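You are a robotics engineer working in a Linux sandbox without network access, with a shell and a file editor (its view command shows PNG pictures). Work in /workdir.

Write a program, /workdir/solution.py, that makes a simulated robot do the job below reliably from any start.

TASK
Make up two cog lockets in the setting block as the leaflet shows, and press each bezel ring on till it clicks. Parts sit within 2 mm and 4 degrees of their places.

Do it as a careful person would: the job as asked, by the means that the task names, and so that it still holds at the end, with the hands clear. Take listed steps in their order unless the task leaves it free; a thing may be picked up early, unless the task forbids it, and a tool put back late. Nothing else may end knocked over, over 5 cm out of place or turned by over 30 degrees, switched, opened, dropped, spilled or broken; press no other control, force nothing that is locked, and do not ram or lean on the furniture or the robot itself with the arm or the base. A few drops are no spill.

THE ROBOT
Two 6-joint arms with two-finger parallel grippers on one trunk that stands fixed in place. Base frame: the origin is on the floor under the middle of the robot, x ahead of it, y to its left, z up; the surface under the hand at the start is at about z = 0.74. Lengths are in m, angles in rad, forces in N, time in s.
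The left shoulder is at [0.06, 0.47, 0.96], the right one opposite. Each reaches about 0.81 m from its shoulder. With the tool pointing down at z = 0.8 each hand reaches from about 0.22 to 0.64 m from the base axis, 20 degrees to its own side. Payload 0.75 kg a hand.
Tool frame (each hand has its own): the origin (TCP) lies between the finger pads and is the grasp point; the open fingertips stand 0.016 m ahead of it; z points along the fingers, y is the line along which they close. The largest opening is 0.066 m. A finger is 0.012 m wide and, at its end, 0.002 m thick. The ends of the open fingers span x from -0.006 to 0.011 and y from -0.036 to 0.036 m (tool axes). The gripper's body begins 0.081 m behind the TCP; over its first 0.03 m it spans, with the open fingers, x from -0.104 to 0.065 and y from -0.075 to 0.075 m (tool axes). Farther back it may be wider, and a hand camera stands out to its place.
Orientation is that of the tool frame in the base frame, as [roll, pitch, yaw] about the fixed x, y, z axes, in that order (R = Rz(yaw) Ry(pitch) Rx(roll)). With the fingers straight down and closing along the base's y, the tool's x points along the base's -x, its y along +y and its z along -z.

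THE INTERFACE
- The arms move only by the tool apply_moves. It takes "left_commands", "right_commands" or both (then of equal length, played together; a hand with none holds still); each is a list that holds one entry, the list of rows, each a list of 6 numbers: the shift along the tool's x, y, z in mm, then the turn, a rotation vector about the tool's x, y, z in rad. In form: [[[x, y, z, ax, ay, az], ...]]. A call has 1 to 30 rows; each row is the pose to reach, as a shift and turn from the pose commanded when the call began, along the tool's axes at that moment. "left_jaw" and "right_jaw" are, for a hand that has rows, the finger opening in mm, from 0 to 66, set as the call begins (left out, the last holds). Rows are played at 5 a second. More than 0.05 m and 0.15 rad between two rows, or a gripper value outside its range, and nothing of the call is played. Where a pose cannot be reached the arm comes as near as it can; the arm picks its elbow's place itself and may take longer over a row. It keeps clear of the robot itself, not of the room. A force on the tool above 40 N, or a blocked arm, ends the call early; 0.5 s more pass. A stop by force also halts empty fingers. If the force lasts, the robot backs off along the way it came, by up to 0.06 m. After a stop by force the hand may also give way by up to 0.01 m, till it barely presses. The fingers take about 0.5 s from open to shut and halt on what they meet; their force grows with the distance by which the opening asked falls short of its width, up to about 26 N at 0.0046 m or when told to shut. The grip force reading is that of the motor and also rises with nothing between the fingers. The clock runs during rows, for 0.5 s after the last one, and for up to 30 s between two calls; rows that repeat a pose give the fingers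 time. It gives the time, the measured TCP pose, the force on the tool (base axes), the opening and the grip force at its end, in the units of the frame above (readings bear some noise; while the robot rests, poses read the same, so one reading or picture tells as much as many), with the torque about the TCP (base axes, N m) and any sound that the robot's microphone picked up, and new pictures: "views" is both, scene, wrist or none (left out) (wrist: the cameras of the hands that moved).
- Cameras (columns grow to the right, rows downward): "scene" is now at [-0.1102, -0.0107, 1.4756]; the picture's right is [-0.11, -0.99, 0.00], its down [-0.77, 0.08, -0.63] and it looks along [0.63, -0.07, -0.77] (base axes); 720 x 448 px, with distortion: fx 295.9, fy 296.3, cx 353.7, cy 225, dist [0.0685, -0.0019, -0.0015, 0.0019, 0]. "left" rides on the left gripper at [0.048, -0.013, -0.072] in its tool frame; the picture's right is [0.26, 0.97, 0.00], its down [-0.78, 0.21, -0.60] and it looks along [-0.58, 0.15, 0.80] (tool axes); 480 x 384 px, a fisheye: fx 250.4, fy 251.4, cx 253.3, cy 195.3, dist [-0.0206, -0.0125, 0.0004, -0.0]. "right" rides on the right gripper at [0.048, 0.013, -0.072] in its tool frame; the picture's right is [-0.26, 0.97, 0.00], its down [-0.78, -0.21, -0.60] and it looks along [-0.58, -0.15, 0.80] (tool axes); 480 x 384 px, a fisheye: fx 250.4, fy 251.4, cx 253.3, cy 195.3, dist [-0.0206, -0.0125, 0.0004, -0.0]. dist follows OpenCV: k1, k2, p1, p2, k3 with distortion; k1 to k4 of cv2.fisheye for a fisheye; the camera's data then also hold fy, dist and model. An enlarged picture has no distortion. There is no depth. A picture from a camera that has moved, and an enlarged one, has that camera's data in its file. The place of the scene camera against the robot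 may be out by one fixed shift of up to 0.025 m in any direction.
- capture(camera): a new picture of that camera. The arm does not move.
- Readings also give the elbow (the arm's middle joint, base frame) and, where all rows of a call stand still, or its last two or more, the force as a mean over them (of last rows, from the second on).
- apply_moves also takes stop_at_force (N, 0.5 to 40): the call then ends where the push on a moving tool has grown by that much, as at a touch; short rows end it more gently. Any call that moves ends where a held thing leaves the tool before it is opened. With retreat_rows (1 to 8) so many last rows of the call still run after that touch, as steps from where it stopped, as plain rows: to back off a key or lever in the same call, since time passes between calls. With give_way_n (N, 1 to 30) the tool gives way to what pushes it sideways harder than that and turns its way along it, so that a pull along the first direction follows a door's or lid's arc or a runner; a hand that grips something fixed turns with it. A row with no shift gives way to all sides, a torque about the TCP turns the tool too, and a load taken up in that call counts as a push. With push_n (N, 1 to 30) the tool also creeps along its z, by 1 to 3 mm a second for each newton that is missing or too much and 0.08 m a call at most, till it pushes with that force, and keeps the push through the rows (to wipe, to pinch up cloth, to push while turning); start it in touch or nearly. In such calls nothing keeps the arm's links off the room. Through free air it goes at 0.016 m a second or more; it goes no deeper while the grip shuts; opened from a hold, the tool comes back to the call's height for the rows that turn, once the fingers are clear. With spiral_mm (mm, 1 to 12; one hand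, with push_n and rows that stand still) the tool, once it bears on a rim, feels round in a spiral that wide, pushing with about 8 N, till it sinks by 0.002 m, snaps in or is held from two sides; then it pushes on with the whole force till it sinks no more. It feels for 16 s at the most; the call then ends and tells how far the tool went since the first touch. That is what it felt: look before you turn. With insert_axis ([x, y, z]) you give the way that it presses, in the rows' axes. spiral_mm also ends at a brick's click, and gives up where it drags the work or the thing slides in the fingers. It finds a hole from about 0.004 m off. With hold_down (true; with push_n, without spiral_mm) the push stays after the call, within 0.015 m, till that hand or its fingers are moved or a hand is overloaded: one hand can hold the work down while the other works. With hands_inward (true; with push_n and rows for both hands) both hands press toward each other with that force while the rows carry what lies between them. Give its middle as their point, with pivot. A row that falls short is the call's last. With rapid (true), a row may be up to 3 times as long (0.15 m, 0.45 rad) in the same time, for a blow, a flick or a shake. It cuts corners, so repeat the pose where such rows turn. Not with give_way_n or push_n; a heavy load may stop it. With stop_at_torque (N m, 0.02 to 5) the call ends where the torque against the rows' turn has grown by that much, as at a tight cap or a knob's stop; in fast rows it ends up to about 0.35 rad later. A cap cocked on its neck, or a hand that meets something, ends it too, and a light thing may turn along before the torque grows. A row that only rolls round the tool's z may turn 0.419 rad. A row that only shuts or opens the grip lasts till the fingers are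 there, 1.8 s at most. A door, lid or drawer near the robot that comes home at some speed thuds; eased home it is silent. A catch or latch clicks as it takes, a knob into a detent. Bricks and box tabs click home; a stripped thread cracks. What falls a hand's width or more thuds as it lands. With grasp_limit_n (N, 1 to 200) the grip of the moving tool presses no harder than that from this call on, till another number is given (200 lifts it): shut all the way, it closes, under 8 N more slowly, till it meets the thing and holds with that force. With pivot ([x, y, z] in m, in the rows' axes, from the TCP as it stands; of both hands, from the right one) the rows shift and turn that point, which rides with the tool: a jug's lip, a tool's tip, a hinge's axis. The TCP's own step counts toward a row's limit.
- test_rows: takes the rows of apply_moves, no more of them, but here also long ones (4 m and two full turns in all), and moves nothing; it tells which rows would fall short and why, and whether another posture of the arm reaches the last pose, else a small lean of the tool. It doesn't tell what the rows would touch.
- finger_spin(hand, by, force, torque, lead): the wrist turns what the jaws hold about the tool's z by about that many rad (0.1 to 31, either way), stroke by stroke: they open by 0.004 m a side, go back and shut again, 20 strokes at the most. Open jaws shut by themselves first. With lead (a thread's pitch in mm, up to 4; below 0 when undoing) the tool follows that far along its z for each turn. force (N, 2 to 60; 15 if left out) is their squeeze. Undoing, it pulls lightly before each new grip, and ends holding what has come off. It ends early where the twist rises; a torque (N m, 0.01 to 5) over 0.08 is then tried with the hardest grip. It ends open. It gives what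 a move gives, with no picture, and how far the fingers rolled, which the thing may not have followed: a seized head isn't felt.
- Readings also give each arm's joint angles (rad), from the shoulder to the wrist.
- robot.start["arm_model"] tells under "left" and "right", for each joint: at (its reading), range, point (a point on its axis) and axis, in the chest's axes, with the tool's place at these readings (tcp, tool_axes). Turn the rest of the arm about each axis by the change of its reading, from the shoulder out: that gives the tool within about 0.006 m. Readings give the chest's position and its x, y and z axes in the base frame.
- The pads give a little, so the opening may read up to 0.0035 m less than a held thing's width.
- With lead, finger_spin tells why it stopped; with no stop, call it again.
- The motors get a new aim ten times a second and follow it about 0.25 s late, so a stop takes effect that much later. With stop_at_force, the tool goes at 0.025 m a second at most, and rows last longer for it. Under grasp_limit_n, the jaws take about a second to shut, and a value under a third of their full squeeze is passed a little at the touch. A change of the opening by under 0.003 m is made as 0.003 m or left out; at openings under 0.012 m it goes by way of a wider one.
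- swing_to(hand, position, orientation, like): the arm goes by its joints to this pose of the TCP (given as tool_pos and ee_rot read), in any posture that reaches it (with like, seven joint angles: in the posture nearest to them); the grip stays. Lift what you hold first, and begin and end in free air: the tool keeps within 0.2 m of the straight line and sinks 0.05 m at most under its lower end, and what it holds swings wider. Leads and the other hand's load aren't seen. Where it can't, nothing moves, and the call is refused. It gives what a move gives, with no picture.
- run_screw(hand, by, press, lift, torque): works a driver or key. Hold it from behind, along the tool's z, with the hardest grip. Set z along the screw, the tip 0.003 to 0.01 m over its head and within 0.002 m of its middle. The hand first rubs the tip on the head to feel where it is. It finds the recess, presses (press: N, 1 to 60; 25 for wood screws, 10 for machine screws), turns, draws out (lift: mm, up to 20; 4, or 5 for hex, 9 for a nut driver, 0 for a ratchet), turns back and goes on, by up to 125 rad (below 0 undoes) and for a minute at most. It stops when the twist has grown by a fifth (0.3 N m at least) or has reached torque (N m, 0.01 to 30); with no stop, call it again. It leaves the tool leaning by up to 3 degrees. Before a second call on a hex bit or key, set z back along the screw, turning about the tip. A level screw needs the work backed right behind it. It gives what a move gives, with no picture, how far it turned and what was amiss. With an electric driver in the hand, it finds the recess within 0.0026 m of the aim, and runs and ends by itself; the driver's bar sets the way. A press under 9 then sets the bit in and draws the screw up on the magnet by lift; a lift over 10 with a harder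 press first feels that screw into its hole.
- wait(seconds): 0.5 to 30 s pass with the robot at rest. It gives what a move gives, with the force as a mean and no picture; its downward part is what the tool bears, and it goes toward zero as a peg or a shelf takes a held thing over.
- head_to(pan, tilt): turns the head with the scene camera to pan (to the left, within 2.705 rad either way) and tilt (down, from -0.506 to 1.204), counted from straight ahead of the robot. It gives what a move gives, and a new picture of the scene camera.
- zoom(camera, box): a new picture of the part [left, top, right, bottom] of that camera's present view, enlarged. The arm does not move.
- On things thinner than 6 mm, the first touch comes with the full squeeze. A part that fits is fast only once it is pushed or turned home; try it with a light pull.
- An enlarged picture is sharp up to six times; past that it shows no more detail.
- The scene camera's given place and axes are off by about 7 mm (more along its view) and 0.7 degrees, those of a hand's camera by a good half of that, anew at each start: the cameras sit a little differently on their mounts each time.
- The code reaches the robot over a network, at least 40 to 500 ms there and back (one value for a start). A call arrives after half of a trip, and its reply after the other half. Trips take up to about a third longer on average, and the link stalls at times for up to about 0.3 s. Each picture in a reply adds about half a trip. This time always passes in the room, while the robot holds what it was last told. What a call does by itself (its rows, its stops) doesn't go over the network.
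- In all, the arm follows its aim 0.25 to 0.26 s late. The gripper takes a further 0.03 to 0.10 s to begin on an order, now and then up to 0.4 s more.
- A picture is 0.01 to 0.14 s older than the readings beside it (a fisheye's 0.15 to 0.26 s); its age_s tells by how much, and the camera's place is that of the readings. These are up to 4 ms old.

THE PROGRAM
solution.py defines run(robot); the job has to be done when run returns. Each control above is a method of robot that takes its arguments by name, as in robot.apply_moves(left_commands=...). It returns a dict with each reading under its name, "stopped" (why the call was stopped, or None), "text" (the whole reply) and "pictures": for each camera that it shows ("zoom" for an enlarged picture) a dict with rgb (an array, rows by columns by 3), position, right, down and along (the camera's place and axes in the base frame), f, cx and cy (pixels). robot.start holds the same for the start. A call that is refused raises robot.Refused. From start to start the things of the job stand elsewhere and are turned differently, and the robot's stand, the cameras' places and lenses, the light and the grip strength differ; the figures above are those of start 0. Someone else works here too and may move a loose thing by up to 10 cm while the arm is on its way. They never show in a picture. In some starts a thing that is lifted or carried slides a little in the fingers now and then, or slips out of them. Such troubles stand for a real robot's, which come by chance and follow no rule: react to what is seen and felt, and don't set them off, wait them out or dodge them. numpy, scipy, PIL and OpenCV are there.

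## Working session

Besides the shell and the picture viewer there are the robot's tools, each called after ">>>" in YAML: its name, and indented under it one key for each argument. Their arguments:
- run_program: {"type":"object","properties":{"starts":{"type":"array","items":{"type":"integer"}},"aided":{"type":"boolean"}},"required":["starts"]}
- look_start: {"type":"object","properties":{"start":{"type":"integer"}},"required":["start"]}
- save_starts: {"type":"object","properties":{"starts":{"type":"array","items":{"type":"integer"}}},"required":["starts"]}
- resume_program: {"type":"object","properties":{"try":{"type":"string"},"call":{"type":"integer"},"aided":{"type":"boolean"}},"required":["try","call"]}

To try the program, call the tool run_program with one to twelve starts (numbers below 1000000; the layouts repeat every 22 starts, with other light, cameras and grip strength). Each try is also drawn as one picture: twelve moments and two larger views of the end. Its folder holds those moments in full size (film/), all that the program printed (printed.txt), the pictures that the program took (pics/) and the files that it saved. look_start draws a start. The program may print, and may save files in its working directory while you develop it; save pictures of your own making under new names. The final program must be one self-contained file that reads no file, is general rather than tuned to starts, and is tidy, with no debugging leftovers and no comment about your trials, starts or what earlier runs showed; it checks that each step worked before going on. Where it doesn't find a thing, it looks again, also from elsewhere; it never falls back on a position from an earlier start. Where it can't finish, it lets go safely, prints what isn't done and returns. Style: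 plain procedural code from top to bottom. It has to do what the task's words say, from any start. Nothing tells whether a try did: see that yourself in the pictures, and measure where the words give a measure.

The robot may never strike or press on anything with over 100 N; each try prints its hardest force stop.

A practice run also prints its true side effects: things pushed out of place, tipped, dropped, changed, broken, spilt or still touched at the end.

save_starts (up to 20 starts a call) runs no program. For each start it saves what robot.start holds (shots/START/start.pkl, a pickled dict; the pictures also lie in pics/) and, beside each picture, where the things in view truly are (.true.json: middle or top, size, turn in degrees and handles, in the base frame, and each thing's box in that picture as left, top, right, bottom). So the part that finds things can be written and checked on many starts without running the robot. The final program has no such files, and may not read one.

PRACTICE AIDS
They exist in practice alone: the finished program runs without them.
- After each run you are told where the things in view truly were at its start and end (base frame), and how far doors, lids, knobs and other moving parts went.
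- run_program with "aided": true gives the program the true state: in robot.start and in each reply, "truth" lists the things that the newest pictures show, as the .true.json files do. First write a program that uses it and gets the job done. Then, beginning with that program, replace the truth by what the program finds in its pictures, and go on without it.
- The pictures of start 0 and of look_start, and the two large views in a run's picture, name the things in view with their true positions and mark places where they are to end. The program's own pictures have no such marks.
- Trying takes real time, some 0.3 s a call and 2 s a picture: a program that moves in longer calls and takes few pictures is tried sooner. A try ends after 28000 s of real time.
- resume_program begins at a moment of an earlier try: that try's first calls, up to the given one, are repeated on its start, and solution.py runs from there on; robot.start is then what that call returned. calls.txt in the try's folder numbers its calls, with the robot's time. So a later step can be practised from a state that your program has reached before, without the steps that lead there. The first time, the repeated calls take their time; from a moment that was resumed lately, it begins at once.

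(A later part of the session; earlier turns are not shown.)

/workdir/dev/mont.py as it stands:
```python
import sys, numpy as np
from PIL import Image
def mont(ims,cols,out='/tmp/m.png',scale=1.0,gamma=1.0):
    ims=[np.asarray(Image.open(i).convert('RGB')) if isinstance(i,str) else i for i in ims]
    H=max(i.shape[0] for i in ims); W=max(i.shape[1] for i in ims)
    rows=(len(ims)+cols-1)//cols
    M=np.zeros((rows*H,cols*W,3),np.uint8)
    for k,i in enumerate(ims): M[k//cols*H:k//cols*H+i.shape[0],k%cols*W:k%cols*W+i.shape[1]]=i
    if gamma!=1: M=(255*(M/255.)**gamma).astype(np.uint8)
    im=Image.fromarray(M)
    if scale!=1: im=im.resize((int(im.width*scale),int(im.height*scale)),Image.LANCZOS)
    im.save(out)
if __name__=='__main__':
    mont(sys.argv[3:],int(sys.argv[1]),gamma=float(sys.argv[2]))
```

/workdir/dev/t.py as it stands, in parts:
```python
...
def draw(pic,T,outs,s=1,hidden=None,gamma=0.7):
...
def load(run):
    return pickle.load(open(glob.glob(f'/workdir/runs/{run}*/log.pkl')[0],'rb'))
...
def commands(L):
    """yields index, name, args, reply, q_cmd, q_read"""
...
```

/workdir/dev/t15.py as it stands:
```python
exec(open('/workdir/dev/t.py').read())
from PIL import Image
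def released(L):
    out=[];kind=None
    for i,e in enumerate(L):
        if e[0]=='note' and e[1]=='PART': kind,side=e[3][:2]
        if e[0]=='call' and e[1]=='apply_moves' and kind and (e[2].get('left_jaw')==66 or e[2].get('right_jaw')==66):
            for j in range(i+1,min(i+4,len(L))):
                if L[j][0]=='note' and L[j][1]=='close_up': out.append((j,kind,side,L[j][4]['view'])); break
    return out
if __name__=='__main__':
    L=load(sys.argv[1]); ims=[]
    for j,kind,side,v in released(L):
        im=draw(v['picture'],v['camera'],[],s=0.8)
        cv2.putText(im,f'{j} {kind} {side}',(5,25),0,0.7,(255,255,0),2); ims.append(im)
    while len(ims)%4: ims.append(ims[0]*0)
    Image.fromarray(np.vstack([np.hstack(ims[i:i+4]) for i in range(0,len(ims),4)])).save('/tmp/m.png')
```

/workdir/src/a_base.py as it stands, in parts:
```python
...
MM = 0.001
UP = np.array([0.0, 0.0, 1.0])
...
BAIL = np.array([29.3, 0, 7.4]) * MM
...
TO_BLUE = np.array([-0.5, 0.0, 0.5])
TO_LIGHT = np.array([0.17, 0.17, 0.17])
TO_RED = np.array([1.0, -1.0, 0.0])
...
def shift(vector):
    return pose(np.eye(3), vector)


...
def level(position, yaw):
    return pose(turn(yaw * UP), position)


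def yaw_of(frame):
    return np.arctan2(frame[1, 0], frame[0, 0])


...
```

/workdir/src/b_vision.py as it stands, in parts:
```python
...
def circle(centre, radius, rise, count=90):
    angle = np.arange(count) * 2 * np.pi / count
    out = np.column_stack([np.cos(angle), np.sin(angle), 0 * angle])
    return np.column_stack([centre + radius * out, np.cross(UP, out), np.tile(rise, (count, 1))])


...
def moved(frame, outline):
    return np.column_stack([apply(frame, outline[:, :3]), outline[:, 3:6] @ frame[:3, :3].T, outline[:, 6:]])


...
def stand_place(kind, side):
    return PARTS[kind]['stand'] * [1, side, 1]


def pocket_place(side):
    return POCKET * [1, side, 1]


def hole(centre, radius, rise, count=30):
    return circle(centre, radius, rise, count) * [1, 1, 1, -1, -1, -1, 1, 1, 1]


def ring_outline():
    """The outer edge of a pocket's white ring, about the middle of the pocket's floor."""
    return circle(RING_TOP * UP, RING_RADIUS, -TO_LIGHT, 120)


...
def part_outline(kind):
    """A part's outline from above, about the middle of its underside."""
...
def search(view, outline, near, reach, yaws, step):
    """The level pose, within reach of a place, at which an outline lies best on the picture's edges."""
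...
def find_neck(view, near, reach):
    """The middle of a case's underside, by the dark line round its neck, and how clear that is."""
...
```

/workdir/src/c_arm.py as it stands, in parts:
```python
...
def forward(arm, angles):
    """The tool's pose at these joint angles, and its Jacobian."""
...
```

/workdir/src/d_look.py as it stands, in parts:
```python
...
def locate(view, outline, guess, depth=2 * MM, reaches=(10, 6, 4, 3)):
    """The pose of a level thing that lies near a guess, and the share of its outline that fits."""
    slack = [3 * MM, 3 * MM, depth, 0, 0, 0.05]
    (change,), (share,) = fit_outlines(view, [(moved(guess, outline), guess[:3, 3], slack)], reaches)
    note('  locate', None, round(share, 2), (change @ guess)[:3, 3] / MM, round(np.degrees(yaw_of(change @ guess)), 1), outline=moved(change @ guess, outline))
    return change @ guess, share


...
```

View /tmp/m.png

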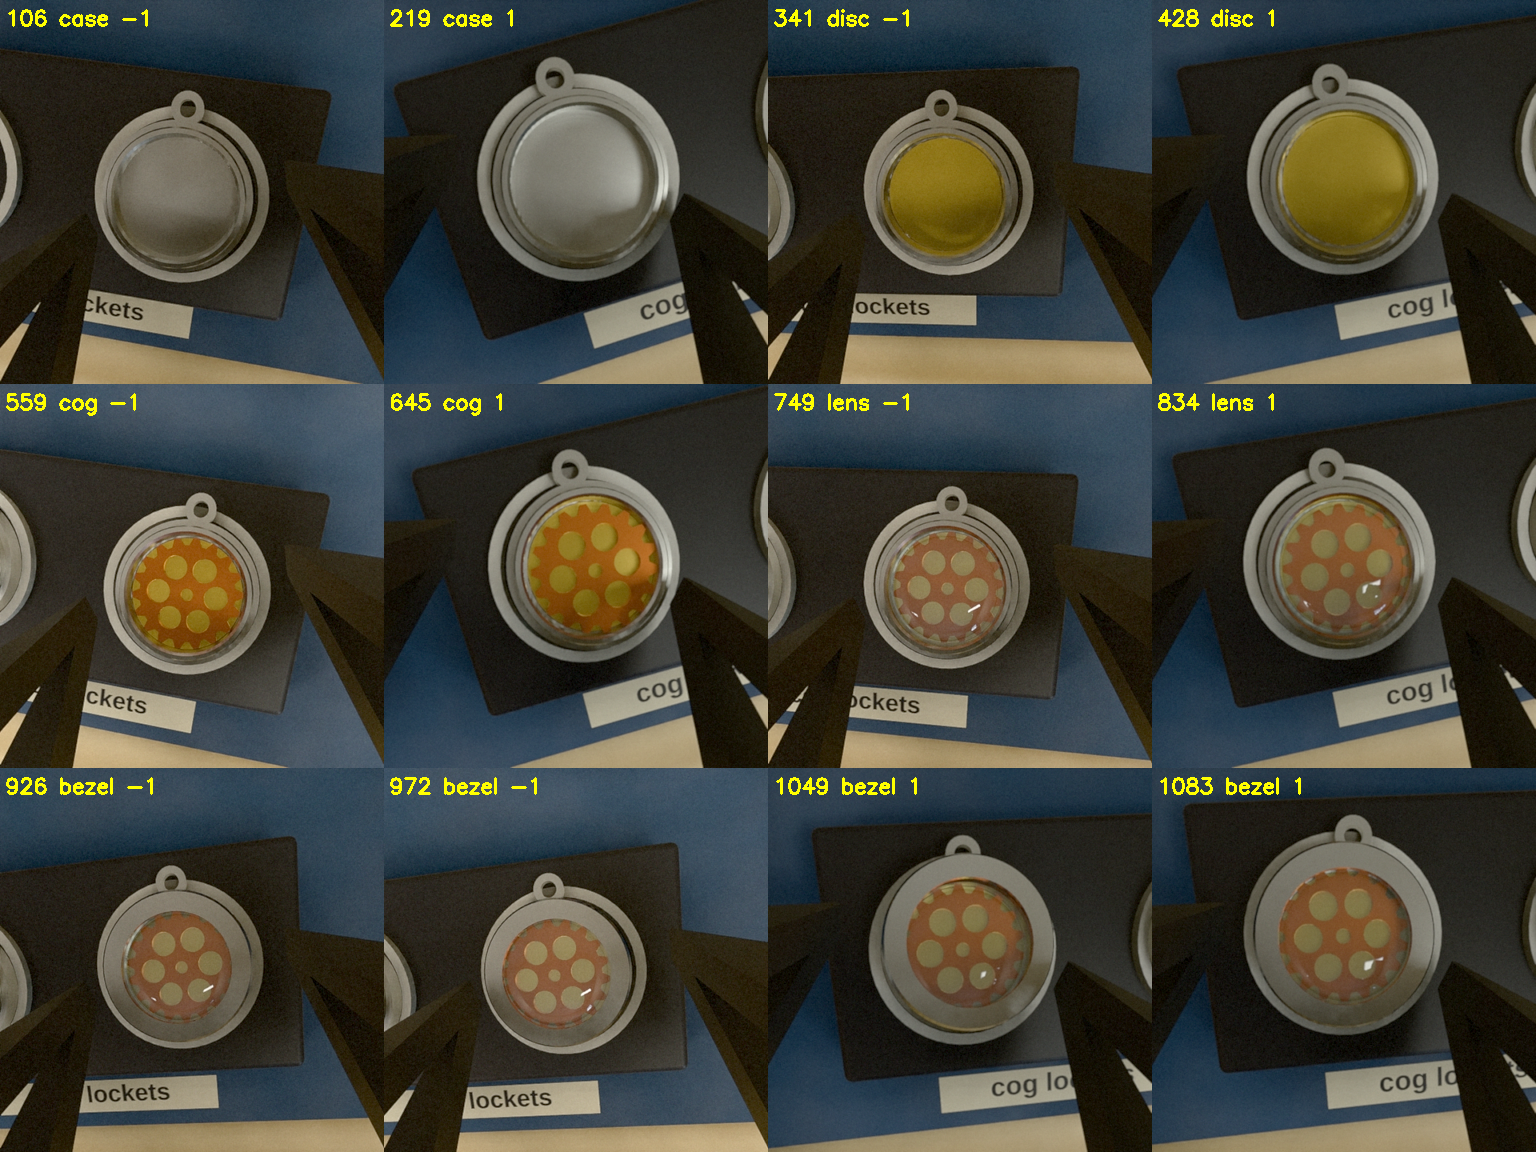

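```bash
cd /workdir && cat > dev/t16.py <<'E'
exec(open('/workdir/dev/t15.py').read().split("if __name__")[0])
def bail_outline():
    loop = circle(BAIL, 5.3 * MM, -TO_LIGHT, 60)
    return np.vstack([loop[loop[:, 0] > 31.3 * MM], hole(BAIL, 2.7 * MM, -TO_LIGHT)])
def holes_outline():
    top=2*MM*UP
    window = hole(top + [0, 10 * MM, 0], 3.9 * MM, -TO_RED)
    return np.vstack([moved(level(0, np.radians(60 * k)), window) for k in range(6)])
for run in sys.argv[1:]:
    L=load(run); print(run)
    for j,kind,side,v in released(L):
        blk=[e[4]['block'] for e in L[:j] if e[0]=='note' and e[1]=='look'][-1]
        pocket,s=locate(v,ring_outline(),blk@shift(pocket_place(side)),reaches=(14,8,6,4,3))
        neck,c=find_neck(v,pocket[:3,3],2.5*MM)
        if kind=='bezel': neck=pocket[:3,3]
        g,sc=search(v,hole(np.zeros(3)+7.4*MM*UP,2.7*MM,-TO_LIGHT),neck+[29.3*MM,0,0],9*MM,[0],0.1*MM)
        d=g[:3,3]-neck
        t=f'{j:5d} {kind:5s} {side:2d} ring {s:.2f} neck {c:.2f} {(neck-pocket[:3,3])[:2]/MM} bail {sc:.2f} r {np.hypot(*d[:2])/MM:.1f} yaw {np.degrees(np.arctan2(d[1],d[0])-yaw_of(blk)):5.1f}'
        if kind in('cog','lens','bezel'):
            g,sc=search(v,holes_outline(),neck+5.5*MM*UP,4*MM,np.arange(-.52,.53,.04),0.2*MM)
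            f,s=locate(v,holes_outline(),g,depth=5*MM,reaches=(6,4,3))
            t+=f' cog {sc:.2f} {s:.2f} {(f[:3,3]-neck)/MM} {np.degrees(yaw_of(f)-yaw_of(blk)):5.1f}'
        print(t)
E
python3 dev/t16.py 018_start6 018_start0 018_start2 018_start7
```

```text
018_start6
  106 case  -1 ring 0.97 neck 0.63 [0.4 0.9] bail 0.76 r 28.9 yaw  -0.1
  219 case   1 ring 0.97 neck 0.56 [-0.1  0. ] bail 0.70 r 29.4 yaw  -1.0
  341 disc  -1 ring 0.97 neck 0.73 [0.3 0.8] bail 0.78 r 28.9 yaw   0.0
  428 disc   1 ring 0.97 neck 0.48 [-0.2  0.3] bail 0.55 r 28.5 yaw  -0.4
  559 cog   -1 ring 0.97 neck 0.68 [ 0.3 -0.9] bail 0.75 r 28.9 yaw  -1.2 cog 0.73 0.95 [ 0.13 -0.69 10.18]   1.4
  645 cog    1 ring 0.97 neck 0.59 [-0.4 -0.9] bail 0.63 r 29.5 yaw  -1.7 cog 0.74 0.86 [-0.33 -0.43  9.75]   0.2
  749 lens  -1 ring 0.97 neck 0.72 [ 0.2 -0.9] bail 0.71 r 29.0 yaw  -1.6 cog 0.68 0.95 [ 0.18 -1.2  10.41]   1.0
  834 lens   1 ring 0.97 neck 0.62 [-0.9  0.1] bail 0.52 r 29.2 yaw  -1.0 cog 0.70 0.87 [-0.45 -0.46 10.06]   1.2
  926 bezel -1 ring 0.97 neck 0.09 [0. 0.] bail 0.66 r 29.2 yaw  -1.7 cog 0.68 0.95 [ 0.13 -2.36 10.48]   2.8
  972 bezel -1 ring 0.97 neck 0.18 [0. 0.] bail 0.73 r 29.3 yaw   2.6 cog 0.69 0.97 [-0.06  1.52 10.49]   4.6
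 1049 bezel  1 ring 0.96 neck 0.32 [0. 0.] bail 0.39 r 29.3 yaw  -2.1 cog 0.69 0.88 [1.1  1.6  9.86]   3.4
 1083 bezel  1 ring 0.96 neck 0.08 [0. 0.] bail 0.46 r 27.7 yaw  -8.2 cog 0.71 0.86 [0.49 1.37 9.76]  -0.3
018_start0
   72 case  -1 ring 0.97 neck 0.69 [0.4 0.2] bail 0.64 r 28.8 yaw  -0.2
  178 case   1 ring 0.97 neck 0.53 [0.3 0.3] bail 0.81 r 29.6 yaw   0.8
  248 disc  -1 ring 0.97 neck 0.56 [0.2 0.4] bail 0.70 r 28.8 yaw  -0.4
  315 disc   1 ring 0.97 neck 0.39 [1.  0.3] bail 0.79 r 28.9 yaw   1.0
  444 cog   -1 ring 0.97 neck 0.42 [ 0.2 -0.7] bail 0.65 r 29.1 yaw  -1.2 cog 0.69 0.89 [ 0.24 -1.47 10.41]   0.9
  514 cog    1 ring 0.97 neck 0.58 [0.8 0.3] bail 0.81 r 29.0 yaw   0.9 cog 0.71 0.92 [ 0.28 -0.22 10.22]   0.5
  620 lens  -1 ring 0.97 neck 0.49 [ 0.2 -0.9] bail 0.60 r 29.0 yaw  -1.3 cog 0.64 0.94 [ 0.22 -1.29 10.35]   0.4
  741 lens   1 ring 0.97 neck 0.42 [-0.1  0.7] bail 0.69 r 29.5 yaw   1.3 cog 0.70 0.92 [ 0.96  1.04 10.09]   0.6
  881 bezel -1 ring 0.97 neck 0.12 [0. 0.] bail 0.54 r 29.3 yaw  -1.2 cog 0.63 0.92 [ 0.16 -2.47 10.28]   2.4
  919 bezel -1 ring 0.97 neck 0.19 [0. 0.] bail 0.56 r 28.3 yaw  -1.5 cog 0.63 0.92 [-0.1  -2.26 10.47]   2.2
 1100 bezel  1 ring 0.91 neck 0.33 [0. 0.] bail 0.39 r 29.1 yaw   3.4 cog 0.68 0.88 [ 0.59  0.7  10.14]  -0.3
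 1134 bezel  1 ring 0.13 neck 0.15 [0. 0.] bail 0.73 r 29.3 yaw  10.5 cog 0.44 0.92 [ 0.79  5.41 10.23]  -8.7
018_start2
   94 case  -1 ring 0.97 neck 0.68 [ 0.1 -0.1] bail 0.73 r 28.8 yaw   0.7
  206 case   1 ring 0.97 neck 0.61 [0.5 0.2] bail 0.78 r 29.0 yaw   0.3
  274 disc  -1 ring 0.97 neck 0.62 [ 0.1 -0.7] bail 0.73 r 28.9 yaw   1.5
  468 cog    1 ring 0.97 neck 0.76 [ 0.2 -0.8] bail 0.74 r 28.9 yaw  -1.0 cog 0.79 0.93 [ 0.06  0.02 10.04]   2.5
  593 lens  -1 ring 0.97 neck 0.67 [-0.3 -0.6] bail 0.63 r 29.1 yaw   0.6 cog 0.66 0.98 [-0.15  0.19 10.73]  -1.4
  664 lens   1 ring 0.97 neck 0.53 [-0.1  0. ] bail 0.59 r 28.6 yaw   0.3 cog 0.77 0.95 [-0.07  0.78  9.31]   3.4
  756 bezel -1 ring 0.97 neck 0.22 [0. 0.] bail 0.68 r 29.4 yaw  -0.9 cog 0.65 0.96 [ 0.05 -0.36 10.74]  -1.7
  790 bezel -1 ring 0.97 neck 0.22 [0. 0.] bail 0.64 r 29.3 yaw  -0.7 cog 0.65 0.97 [-0.11 -0.72 10.79]  -0.8
 1023 bezel  1 ring 0.78 neck 0.34 [0. 0.] bail 0.32 r 32.0 yaw   1.2 cog 0.75 0.93 [-0.62  2.    9.53] -13.9
 1058 bezel  1 ring 0.96 neck 0.27 [0. 0.] bail 0.36 r 32.3 yaw  -0.9 cog 0.75 0.97 [-1.01  1.34  9.62] -13.6
018_start7
  100 case  -1 ring 0.97 neck 0.69 [ 0.4 -0.3] bail 0.79 r 29.0 yaw   0.8
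  218 case   1 ring 0.97 neck 0.95 [ 0.1 -0.2] bail 0.83 r 29.4 yaw   0.1
  304 disc  -1 ring 0.97 neck 0.69 [ 0.1 -0.2] bail 0.79 r 29.2 yaw   0.6
  411 disc   1 ring 0.96 neck 0.59 [-0.3  0.6] bail 0.69 r 29.4 yaw   0.3
  481 cog   -1 ring 0.97 neck 0.69 [ 0.3 -0.2] bail 0.78 r 29.0 yaw   0.7 cog 0.74 0.89 [-0.17 -0.14  9.74]   0.4
  587 cog    1 ring 0.96 neck 0.62 [-0.7 -0.4] bail 0.74 r 29.5 yaw  -0.5 cog 0.75 0.87 [ 0.14 -0.76  8.86]   0.1
  702 lens  -1 ring 0.97 neck 0.72 [ 0.3 -1. ] bail 0.77 r 29.0 yaw   0.7 cog 0.71 0.96 [-0.28 -0.05 10.05]   0.0
  803 lens   1 ring 0.97 neck 0.61 [-1.  -0.3] bail 0.59 r 29.2 yaw  -0.3 cog 0.72 0.87 [0.38 0.4  9.38]  -0.1
  951 bezel -1 ring 0.93 neck 0.27 [0. 0.] bail 0.71 r 29.2 yaw   0.9 cog 0.70 0.98 [ 0.29 -0.67 10.27]  -0.7
  981 bezel -1 ring 0.96 neck 0.16 [0. 0.] bail 0.70 r 28.6 yaw  -1.1 cog 0.70 0.97 [-0.17 -1.57 10.16]  -0.8
 1106 bezel  1 ring 0.97 neck 0.11 [0. 0.] bail 0.55 r 28.5 yaw  -0.9 cog 0.71 0.91 [-0.81  0.29  9.2 ]   0.0
 1140 bezel  1 ring 0.97 neck 0.16 [0. 0.] bail 0.62 r 28.7 yaw  -0.6 cog 0.71 0.94 [-1.36 -0.35  9.5 ]  -1.8
```

```bash
cd /workdir && python3 -c "
import json,glob
seen=set()
for f in sorted(glob.glob('shots/0/**/*.true.json',recursive=True)):
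    d=json.load(open(f))
    for t in (d if isinstance(d,list) else d.get('things',d)):
        s=json.dumps({k:v for k,v in t.items() if k!='box'})
        if s not in seen and any(w in s for w in ('locket','cog','lens','bezel','disc','block','board')): seen.add(s); print(s)
"; cat runs/018_start7/printed.txt | tail -30
```

```text
{"name": "locket case", "centre": [0.471, 0.045, 0.765], "size": [0.051, 0.06, 0.012], "yaw": -90.0, "tilt": 0, "foot_top_z": [0.759, 0.77]}
{"name": "finished brass disc", "centre": [0.467, 0.125, 0.761], "size": [0.04, 0.04, 0.001], "yaw": -90.0, "tilt": 0, "foot_top_z": [0.761, 0.762]}
{"name": "copper cog", "centre": [0.579, -0.035, 0.762], "size": [0.039, 0.039, 0.002], "yaw": -90.0, "tilt": 0, "foot_top_z": [0.761, 0.763]}
{"name": "domed lens", "centre": [0.562, 0.045, 0.765], "size": [0.04, 0.04, 0.007], "yaw": -90.0, "tilt": 0, "foot_top_z": [0.761, 0.768]}
{"name": "locket case", "centre": [0.471, -0.245, 0.765], "size": [0.051, 0.06, 0.012], "yaw": -90.0, "tilt": 0, "foot_top_z": [0.759, 0.77]}
{"name": "finished brass disc", "centre": [0.467, -0.325, 0.761], "size": [0.04, 0.04, 0.001], "yaw": -90.0, "tilt": 0, "foot_top_z": [0.761, 0.762]}
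{"name": "copper cog", "centre": [0.579, -0.165, 0.762], "size": [0.039, 0.039, 0.002], "yaw": -90.0, "tilt": 0, "foot_top_z": [0.761, 0.763]}
{"name": "domed lens", "centre": [0.562, -0.245, 0.765], "size": [0.04, 0.04, 0.007], "yaw": -90.0, "tilt": 0, "foot_top_z": [0.761, 0.768]}
{"name": "bezel ring", "centre": [0.562, 0.128, 0.764], "size": [0.051, 0.051, 0.006], "yaw": -90.0, "tilt": 0, "foot_top_z": [0.761, 0.766]}
{"name": "bezel ring", "centre": [0.562, -0.328, 0.764], "size": [0.051, 0.051, 0.006], "yaw": -90.0, "tilt": 0, "foot_top_z": [0.761, 0.766]}
{"name": "setting block", "centre": [0.482, -0.1, 0.762], "size": [0.18, 0.084, 0.026], "yaw": -90.0, "tilt": 0, "foot_top_z": [0.749, 0.774]}
{"name": "blue job board", "centre": [0.517, -0.1, 0.752], "size": [0.56, 0.22, 0.025], "yaw": -90.0, "tilt": 0, "foot_top_z": [0.74, 0.765]}
{"name": "locket leaflet", "centre": [0.768, -0.165, 0.873], "size": [0.42, 0.193, 0.265], "yaw": -95.0, "tilt": 0, "foot_top_z": [0.74, 1.005]}
```

```bash
cd /workdir && cat > dev/t17.py <<'E'
exec(open('/workdir/dev/t16.py').read().split("for run in")[0])
for run in sys.argv[1:]:
    L=load(run); print(run)
    for i,e in enumerate(L):
        if e[0]=='note' and e[1]=='PART': kind,side=e[3][:2]; first=True
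        if e[0]=='note' and e[1]=='close_up' and first and kind in('cog','disc'):
            first=False; v=e[4]['view']; pl=stand_place(kind,side)
            o=part_outline(kind)
            g,sc=search(v,o,pl,15*MM,np.arange(-.52,.53,.04) if kind=='cog' else [0],0.3*MM)
            print(kind,side,end=' ')
            for oo in ([o[:162],o[162:]] if kind=='cog' else [o]):
                f,s=locate(v,oo,g,depth=8*MM,reaches=(6,4,3))
                print(round(s,2),(f[:3,3]-pl)/MM,end=' ')
            print(np.linalg.norm(v['camera'][:3,3]-pl).round(3))
E
python3 dev/t17.py 018_start6 018_start0 018_start7
```

```text
018_start6
disc -1 1.0 [-0.46 -0.32 -0.12] 0.123
disc 1 1.0 [-0.42 -0.11 -0.35] 0.114
cog -1 1.0 [-0.29 -0.56  2.48] 0.88 [-0.31 -0.55  1.75] 0.124
cog 1 1.0 [-0.24 -0.69  2.3 ] 0.97 [-0.25 -0.75  1.37] 0.11
018_start0
disc -1 1.0 [-0.3  -0.16 -0.16] 0.113
disc 1 1.0 [-0.41 -0.14 -0.44] 0.114
cog -1 1.0 [ 0.01 -0.76  1.73] 0.92 [ 0.01 -0.75  0.93] 0.115
cog 1 1.0 [-0.26  0.08  2.48] 0.94 [-0.25  0.07  1.65] 0.117
018_start7
disc -1 1.0 [-0.27 -0.16 -0.31] 0.114
disc 1 1.0 [-0.45 -0.05 -0.32] 0.116
cog -1 1.0 [-0.08 -0.64  2.12] 0.98 [-0.08 -0.69  1.92] 0.114
cog 1 1.0 [-0.2   0.14  2.43] 0.95 [-0.2   0.09  2.3 ] 0.117
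```

```bash
cd /workdir && cat > dev/t18.py <<'E'
exec(open('/workdir/dev/t16.py').read().split("for run in")[0])
for run in sys.argv[1:]:
    L=load(run); print(run)
    for j,kind,side,v in released(L):
        blk=[e[4]['block'] for e in L[:j] if e[0]=='note' and e[1]=='look'][-1]
        pocket,s=locate(v,ring_outline(),blk@shift(pocket_place(side)),depth=8*MM,reaches=(14,8,6,4,3))
        t=f'{j:5d} {kind:5s} {side:2d} ring {s:.2f} z {pocket[2,3]/MM:.1f}'
        if kind=='disc':
            f,s=locate(v,part_outline(kind),shift(pocket[:3,3]+4.5*MM*UP),depth=8*MM); t+=f' disc {s:.2f} {f[2,3]/MM:.1f}'
        print(t,end=' | ')
    print()
E
python3 dev/t18.py 018_start6 018_start0 018_start7
python3 - <<'E'
exec(open('/workdir/dev/t.py').read())
from PIL import Image
L=load('018_start6'); ims=[]
for j in (341,559,749):
    v=L[j][4]['view']; p,s=locate(v,ring_outline(),shift(pocket_place(-1)),reaches=(14,8,6,4,3))
    n,c=find_neck(v,p[:3,3],2.5*MM)
    outs=[circle(n+5.5*MM*UP,20*MM,TO_BLUE),circle(n+11.5*MM*UP,22.8*MM,TO_BLUE),circle(n+11.5*MM*UP,20.5*MM,TO_BLUE)]
    im=draw(v['picture'],v['camera'],outs,s=2.4); ims.append(im[200:760,300:830])
Image.fromarray(np.hstack(ims)).save('/tmp/m.png')
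E
```

```text
018_start6
  106 case  -1 ring 0.97 z 30.3 |   219 case   1 ring 0.97 z 30.9 |   341 disc  -1 ring 0.97 z 30.3 disc 0.53 40.6 |   428 disc   1 ring 0.97 z 30.4 disc 0.62 40.7 |   559 cog   -1 ring 0.97 z 30.5 |   645 cog    1 ring 0.97 z 30.4 |   749 lens  -1 ring 0.97 z 30.7 |   834 lens   1 ring 0.97 z 30.6 |   926 bezel -1 ring 0.97 z 30.2 |   972 bezel -1 ring 0.97 z 30.2 |  1049 bezel  1 ring 0.96 z 30.3 |  1083 bezel  1 ring 0.96 z 30.6 | 
018_start0
   72 case  -1 ring 0.97 z 30.6 |   178 case   1 ring 0.97 z 29.6 |   248 disc  -1 ring 0.97 z 30.4 disc 0.65 39.6 |   315 disc   1 ring 0.97 z 31.2 disc 0.54 41.5 |   444 cog   -1 ring 0.97 z 30.4 |   514 cog    1 ring 0.97 z 30.3 |   620 lens  -1 ring 0.97 z 30.4 |   741 lens   1 ring 0.97 z 30.8 |   881 bezel -1 ring 0.97 z 30.3 |   919 bezel -1 ring 0.97 z 30.4 |  1100 bezel  1 ring 0.91 z 30.8 |  1134 bezel  1 ring 0.23 z 25.0 | 
018_start7
  100 case  -1 ring 0.97 z 30.3 |   218 case   1 ring 0.97 z 28.9 |   304 disc  -1 ring 0.97 z 30.2 disc 0.51 38.9 |   411 disc   1 ring 0.96 z 30.8 disc 0.53 40.0 |   481 cog   -1 ring 0.97 z 30.0 |   587 cog    1 ring 0.96 z 30.7 |   702 lens  -1 ring 0.97 z 30.4 |   803 lens   1 ring 0.97 z 30.4 |   951 bezel -1 ring 0.94 z 30.0 |   981 bezel -1 ring 0.96 z 30.1 |  1106 bezel  1 ring 0.97 z 30.6 |  1140 bezel  1 ring 0.97 z 30.9 | 
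```

View /tmp/m.png

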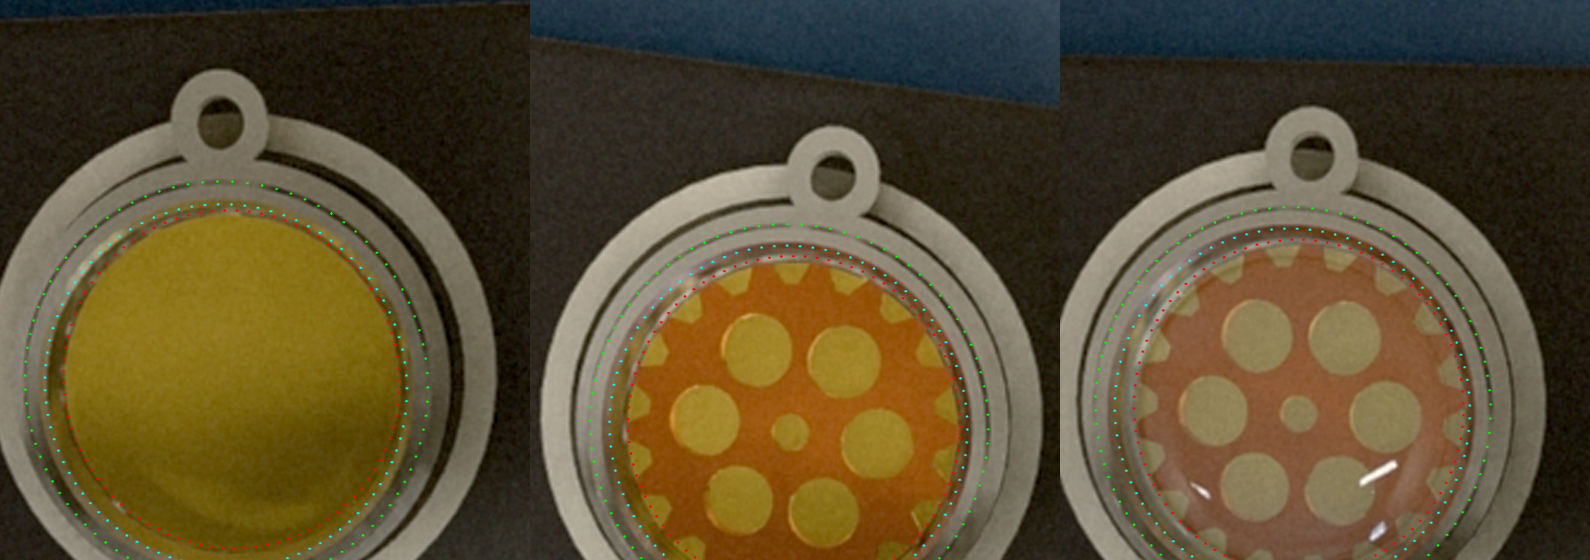

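```bash
cd /workdir && cat > dev/t19.py <<'E'
exec(open('/workdir/dev/t.py').read())
import collections
S=collections.defaultdict(list)
for run in sys.argv[1:]:
    L=load(run); ph=None
    for i,e in enumerate(L):
        if e[0]!='note': continue
        if e[1]=='PART': kind,side=e[3][:2]; ph=None;k=0
        if e[1]=='over': ph='hover';k=0
        if e[1].startswith('released') or e[1]=='push': ph=None
        if e[1]=='   settle' and ph:
            S[(e[2],side,'first' if k==0 else 'later')].append(e[3][0]);k+=1
for k,v in sorted(S.items()):
    v=np.array(v); print(k,len(v),'mean',v.mean(0),'sd',v.std(0),'zmin',np.sort(v[:,2])[:4],'xy90',np.percentile(np.hypot(v[:,0],v[:,1]),[25,50,90]))
E
python3 dev/t19.py 018_start6 018_start0 018_start7 018_start2; awk '$1>1000 && $1<1084' runs/018_start6/notes.txt | cut -c1-140
```

```text
('left', 1, 'first') 26 mean [ 0.32 -0.35  0.94] sd [0.93 1.15 1.48] zmin [-1.19 -1.07 -0.63 -0.43] xy90 [0.82 1.28 2.44]
('left', 1, 'later') 198 mean [-0.07 -0.08  0.01] sd [0.66 0.72 1.07] zmin [-3.24 -2.57 -2.57 -2.5 ] xy90 [0.5  0.77 1.41]
('right', -1, 'first') 32 mean [-0.35  0.05 -0.17] sd [0.8  0.88 0.82] zmin [-2.97 -1.42 -1.28 -0.84] xy90 [0.53 0.84 1.66]
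('right', -1, 'later') 253 mean [-0.05  0.03 -0.02] sd [0.79 0.8  0.97] zmin [-2.87 -2.34 -2.26 -2.17] xy90 [0.61 0.91 1.72]
('right', 1, 'first') 6 mean [0.38 0.39 0.94] sd [1.06 1.18 1.51] zmin [-0.83 -0.29  0.36  0.91] xy90 [0.96 1.17 2.35]
('right', 1, 'later') 90 mean [ 0.03 -0.07 -0.03] sd [0.74 0.8  1.02] zmin [-2.38 -2.31 -1.8  -1.59] xy90 [0.62 0.94 1.62]
1001   locate  0.85 [ 75.25 228.94  55.94] -0.0
1002 lifted l [-0.14 -0.02 -1.49] 0.0 50.2 7.7
1005 look l [1.   0.82] [ -9.37   0.68 -11.53] [ 0.67  0.85 -1.12] block [ 0.63 -1.42] 0.3
1009    settle l [-0.23 -0.21 -1.68] [  0.     7.59   1.   -29.8   -6.47  25.36]
1011 look l [1.  0.7] [1.4  0.66 0.2 ] [-0.04 -0.05  0.22] block [ 0.44 -1.55] 0.3
1013    settle l [ 3.49 -1.01  2.73] [  0.     5.36   3.63 -31.25  -8.37  28.44]
1015    settle l [ 0.43  0.71 -0.64] [  0.     5.02   7.04 -14.35  -2.28  15.15]
1018   locate  0.78 [-0.51 42.99 30.78] 0.3
1019 over l [1.16 1.18 2.58] -0.1
1021    settle l [1.18 1.46 0.78] [  0.     4.52   6.9  -12.16  -2.58  13.56]
1023    settle l [-0.67  1.78 -2.25] [ 0.    4.8   6.85 -7.85 -4.34  9.75]
1025    settle l [-1.05 -1.53 -0.4 ] [ 0.    3.51  7.14 -7.55 -7.43  8.47]
1027    settle l [-0.88 -1.43  0.91] [  0.     3.02   8.21 -12.2   -6.77  13.45]
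1029    settle l [-0.05 -0.83  0.89] [  0.     4.04   7.73 -15.99  -5.13  17.79]
1031    settle l [-0.68  0.18 -0.45] [  0.     4.54   7.89 -17.23  -4.32  17.27]
1033    settle l [-1.43  1.06 -2.57] [  0.     4.51   7.85 -18.83  -5.14  17.52]
1035    settle l [ 0.58 -0.7   0.41] [  0.     1.99   7.34 -23.48  -9.37  23.51]
1037    settle l [ 1.04 -0.8   1.22] [  0.     1.84   7.64 -22.59  -7.98  23.33]
1039    settle l [-0.86  0.07 -0.13] [  0.     2.44   7.04 -20.25  -5.32  21.35]
1041    settle l [-0.06  0.31  0.79] [  0.     2.78   6.77 -22.47  -6.09  22.77]
1044   locate  0.4 [-0.74 42.92 31.09] 0.3
1045 over l [0.19 0.39 0.48] -0.1
1050   locate  0.96 [-0.49 43.23 30.33] 0.3
1053    settle l [ 0.45 -1.19  1.67] [  0.     4.08   5.06 -21.73  -5.3   22.22]
1055    settle l [ 0.52 -1.2   1.07] [  0.     5.09   4.73 -21.81  -3.16  22.87]
1057    settle l [-0.08  0.39  0.62] [  0.     5.57   4.55 -21.51  -0.75  23.14]
1061 push l 8 [-5.38  7.07  5.07] [0.12, 0.1, 0.02] [ 0.49  0.02 16.01] 49.0 ["left joints allow a turn about the tool's z of", 'left_mean f
1063 push l 12 [ 1.31 -1.54  8.93] [0.02, -0.14, -0.03] [ 1.32  0.23 15.91] 49.0 ["left joints allow a turn about the tool's z of", 'left_me
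1065 push l 16 [ 1.51 -1.63 12.89] [0.31, -0.08, 0.01] [ 1.19  0.42 15.79] 49.0 ["left joints allow a turn about the tool's z of", 'left_mea
1067 push l 20 [ 0.81 -1.01 15.45] [0.3, -0.1, 0.08] [ 1.46  0.6  15.65] 49.0 ["left joints allow a turn about the tool's z of", 'left_mean 
1069 push l 24 [ 4.14 -4.57 16.91] [-0.11, -0.23, -0.12] [-0.56  1.48  9.01] 49.4 ["left joints allow a turn about the tool's z of", 'left_m
1071 push l 28 [ 0.99 -0.57 22.27] [0.12, -0.05, 0.06] [-0.58  1.36  8.52] 49.4 ["left joints allow a turn about the tool's z of", 'left_mea
1073 push l 32 [-2.49  5.13 28.34] [0.08, -0.28, 0.03] [-0.55  1.28  7.98] 49.4 ["left joints allow a turn about the tool's z of", 'left_mea
1075 push l 35 [ 8.28 -9.74 33.82] [0.37, -0.12, 0.11] [-0.34  1.25  7.69] 49.4 ["left joints allow a turn about the tool's z of", 'left_mea
```

```bash
cd /workdir && cat > dev/t20.py <<'E'
exec(open('/workdir/dev/t.py').read())
np.set_printoptions(precision=1)
L=load(sys.argv[1]); a,b=int(sys.argv[2]),int(sys.argv[3]); prev=None
for i,n,k,r,qc,q,arm in commands(L):
    if a<=i<=b:
        J=forward(arm,q)[1]
        if prev is None: print('lever',np.linalg.norm(J[:3],axis=0).round(2)); q0=q
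        print(i,n[0],len(k[n+'_commands'][0]),'cmd',(qc-q0)*1000,'lag',(q-qc)*1000,'q',(q-q0)*1000,round(r['time_s'],1)); prev=q
E
python3 dev/t20.py 018_start6 1010 1048;python3 dev/t20.py 018_start7 890 950 | head -24; head -30 dev/e4.py
```

```text
lever [0.6 0.7 0.5 0.1 0.2 0. ]
1012 l 10 cmd [-1.8  3.8  8.5 -5.4 -3.9  7.2] lag [ 1.8 -3.8 -8.5  5.4  3.9 -7.2] q [0. 0. 0. 0. 0. 0.] 940.9
1014 l 10 cmd [-1.8  3.5 11.9 11.5  2.2 -6.1] lag [ 1.4 -2.9 -7.5  3.5  4.8 -6.3] q [ -0.4   0.6   4.4  15.    7.  -12.4] 943.6
1020 l 10 cmd [-0.5  8.4 12.9 10.4 -3.3 -2.2] lag [ 0.2 -5.1 -6.9  0.4  7.3 -3.1] q [-0.3  3.3  5.9 10.8  4.  -5.3] 946.6
1022 l 10 cmd [-0.5  8.6 12.8 14.7 -5.1 -6. ] lag [ 0.4 -1.3 -7.8  5.5 12.6 -5. ] q [ -0.1   7.3   5.   20.2   7.5 -11.1] 949.3
1024 l 10 cmd [-0.5  7.3 13.1 15.  -8.2 -7.3] lag [  4.    0.3 -12.3   3.3  11.   -6.4] q [  3.5   7.6   0.8  18.3   2.9 -13.7] 952.0
1026 l 10 cmd [-0.5  6.9 14.2 10.4 -7.5 -2.3] lag [  3.5  -3.3  -9.2   7.7   7.3 -11.5] q [  3.    3.5   5.   18.   -0.2 -13.8] 954.7
1028 l 10 cmd [-0.5  7.9 13.7  6.6 -5.9  2. ] lag [  3.6  -3.  -10.4   4.7   7.9  -3.3] q [ 3.1  4.9  3.3 11.2  2.  -1.3] 957.4
1030 l 10 cmd [-0.5  8.4 13.9  5.3 -5.1  1.5] lag [ 3.3 -2.3 -9.9  8.  10.7 -5.8] q [ 2.8  6.1  4.  13.3  5.7 -4.3] 960.0
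1032 l 10 cmd [-0.5  8.3 13.8  3.7 -5.9  1.7] lag [  3.5   0.5  -9.5  10.3  14.4 -11.6] q [ 2.9  8.8  4.4 14.   8.5 -9.9] 962.7
1034 l 10 cmd [ -0.5   5.8  13.3  -0.9 -10.1   7.7] lag [  4.5   1.3 -11.    3.3  11.9  -6.6] q [4.  7.1 2.4 2.3 1.7 1.1] 965.4
1036 l 10 cmd [-0.5  5.7 13.6 -0.  -8.7  7.5] lag [ 4.  -0.8 -8.7  0.9  6.6 -3.9] q [ 3.5  4.9  5.   0.9 -2.2  3.7] 968.1
1038 l 10 cmd [-0.5  6.3 13.   2.3 -6.1  5.6] lag [  3.7  -0.9  -8.7  11.   12.2 -11.3] q [ 3.2  5.4  4.3 13.3  6.1 -5.8] 970.8
1040 l 10 cmd [-0.5  6.6 12.7  0.1 -6.8  7. ] lag [ 4.  -3.5 -5.   4.7  9.4 -6.8] q [3.5 3.2 7.7 4.8 2.5 0.2] 973.5
1046 l 1 cmd [-0.5  6.6 12.7  0.1 -6.8  7. ] lag [  3.4  -3.2  -5.5   6.9   9.1 -10.7] q [ 2.9  3.4  7.2  7.   2.3 -3.8] 974.8
1047 l 1 cmd [  4.2 -21.7   3.3  19.   28.6 -20.6] lag [-1.5 25.9  0.6 -3.2  5.8  8.4] q [  2.6   4.2   3.8  15.8  34.4 -12.2] 976.2
lever [0.5 0.5 0.5 0.1 0.2 0. ]
890 r 11 cmd [ -0.    6.9   4.1 -11.4  -9.2  10. ] lag [  0.   -6.9  -4.1  11.4   9.2 -10. ] q [0. 0. 0. 0. 0. 0.] 955.4
896 r 10 cmd [ -0.8  14.    5.7 -18.1 -16.7  17.3] lag [ 0.1 -6.1 -6.4 10.6  9.8 -6.1] q [-0.7  7.9 -0.7 -7.4 -7.  11.3] 959.0
898 r 11 cmd [ -0.8  14.1   6.2 -17.8 -16.9  15.7] lag [ 1.1 -8.3 -5.6  9.   8.1 -7.1] q [ 0.3  5.8  0.6 -8.8 -8.8  8.6] 962.1
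900 r 11 cmd [ -0.8  15.2   6.1 -18.6 -15.8  16.9] lag [  0.8 -11.2  -3.6  10.7   6.  -11.1] q [-0.   4.   2.5 -7.9 -9.8  5.8] 965.3
902 r 11 cmd [ -0.8  17.    5.2 -19.2 -14.5  18.6] lag [  0.6  -6.5  -2.9   8.5   1.1 -10.5] q [ -0.2  10.5   2.4 -10.7 -13.4   8.1] 968.5
904 r 11 cmd [ -0.8  16.1   4.5 -18.4 -11.9  19.1] lag [  0.2  -7.3  -3.3  17.1   9.6 -22.8] q [-0.6  8.8  1.2 -1.3 -2.2 -3.7] 971.8
906 r 11 cmd [ -0.8  15.9   4.2 -20.7 -13.9  23.6] lag [  0.8  -7.   -5.7   7.4   8.7 -11.2] q [ -0.1   8.9  -1.5 -13.2  -5.2  12.3] 974.9
908 r 11 cmd [ -0.8  15.7   5.  -19.1 -14.5  22.6] lag [ -0.4  -4.9  -6.4  19.3   6.7 -19.4] q [-1.2 10.8 -1.4  0.2 -7.8  3.2] 978.2
910 r 11 cmd [ -0.8  14.6   5.9 -21.  -14.6  23.2] lag [ -0.3  -4.7  -8.   24.7  10.6 -26. ] q [-1.1  9.9 -2.2  3.7 -4.  -2.7] 981.3
912 r 11 cmd [ -0.8  13.8   7.  -24.6 -16.2  26.5] lag [ -0.3  -7.1  -5.   11.    4.1 -14.5] q [ -1.1   6.7   2.  -13.6 -12.   12. ] 984.5
914 r 11 cmd [ -0.8  14.4   6.5 -21.3 -14.5  23.9] lag [ -1.2  -9.8  -5.   17.8   9.9 -21.1] q [-2.   4.6  1.5 -3.4 -4.6  2.9] 987.7
916 r 11 cmd [ -0.8  15.6   6.2 -20.5 -16.3  23.4] lag [ 0.4 -1.2 -6.2  8.   9.3 -9.1] q [ -0.4  14.4   0.  -12.5  -7.   14.3] 990.8
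918 r 11 cmd [ -0.8  13.1   6.5 -18.6 -16.3  21. ] lag [ -0.5  -6.5  -8.6  13.4   7.  -12.9] q [-1.3  6.6 -2.2 -5.2 -9.4  8. ] 993.9
920 r 11 cmd [ -0.8  13.7   7.6 -18.2 -15.9  19.6] lag [-0.1 -6.2 -6.6 10.5  6.9 -9.6] q [-0.9  7.5  1.  -7.7 -8.9  9.9] 997.0
926 r 11 cmd [ -1.7  13.9   7.8 -17.5 -16.   17.5] lag [ 0.7 -4.8 -6.4 10.6  4.9 -9.5] q [ -1.    9.1   1.4  -6.9 -11.1   8. ] 1000.8
928 r 11 cmd [ -1.7  13.7   7.5 -18.3 -14.5  17.9] lag [  0.3  -8.6  -6.5  14.4   5.5 -12.3] q [-1.4  5.   1.  -3.9 -8.9  5.6] 1003.9
930 r 11 cmd [ -1.7  15.    7.5 -19.7 -14.   18.5] lag [  0.4  -6.6  -4.2  12.6   6.  -13. ] q [-1.3  8.4  3.2 -7.1 -8.   5.5] 1007.0
932 r 11 cmd [ -1.7  14.9   6.5 -20.  -13.9  19.4] lag [  0.1  -8.4  -4.   13.3   5.3 -15.3] q [-1.6  6.5  2.5 -6.7 -8.6  4.1] 1010.1
938 r 11 cmd [ -1.9  15.5   4.6 -18.8 -12.6  18.7] lag [  1.1  -6.6  -3.7  12.3   7.2 -12. ] q [-0.8  8.9  0.9 -6.5 -5.5  6.7] 1013.9
940 r 11 cmd [ -1.9  15.4   4.  -19.9 -12.7  19.7] lag [  1.1  -6.4  -5.4  16.    8.4 -17.6] q [-0.8  8.9 -1.4 -3.9 -4.4  2.1] 1017.0
942 r 11 cmd [ -1.9  15.2   4.3 -22.2 -13.3  22.5] lag [  1.   -8.   -4.5  15.4   8.5 -18.3] q [-0.9  7.2 -0.2 -6.8 -4.8  4.3] 1020.1
948 r 1 cmd [ -1.9  15.2   4.3 -22.2 -13.3  22.5] lag [  0.7  -6.6  -5.7  11.    6.  -14.7] q [ -1.2   8.6  -1.4 -11.2  -7.2   7.8] 1022.0
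949 r 2 cmd [ -2.  -22.3  -5.9  17.9  22.5 -27.5] lag [ 0.5 17.2  5.3 -1.7  6.2  5.7] q [ -1.5  -5.1  -0.6  16.2  28.8 -21.8] 1023.3
def run(robot):
    np.set_printoptions(suppress=True,precision=4,linewidth=200)
    setup(robot)
    try:
        for h,p in (('right',(0.33,-0.30,0.86)),('left',(0.36,0.22,0.86))):
            go(h,tool_R(azim(h,p)+(0.25 if h=='right' else -0.25),0.15),np.array(p)+[0,0,.08],q7=2.8)
            go(h,tool_R(azim(h,p)+(0.25 if h=='right' else -0.25),0.15),p)
            for w in (66,45,25):
                go_q(h,S['cmd'][h],jaw=w,hold=3,views='wrist',tag='f'); report(h,'jaw')
                snap('fz',h,[130,80,370,270])
    finally:
        dump()
```

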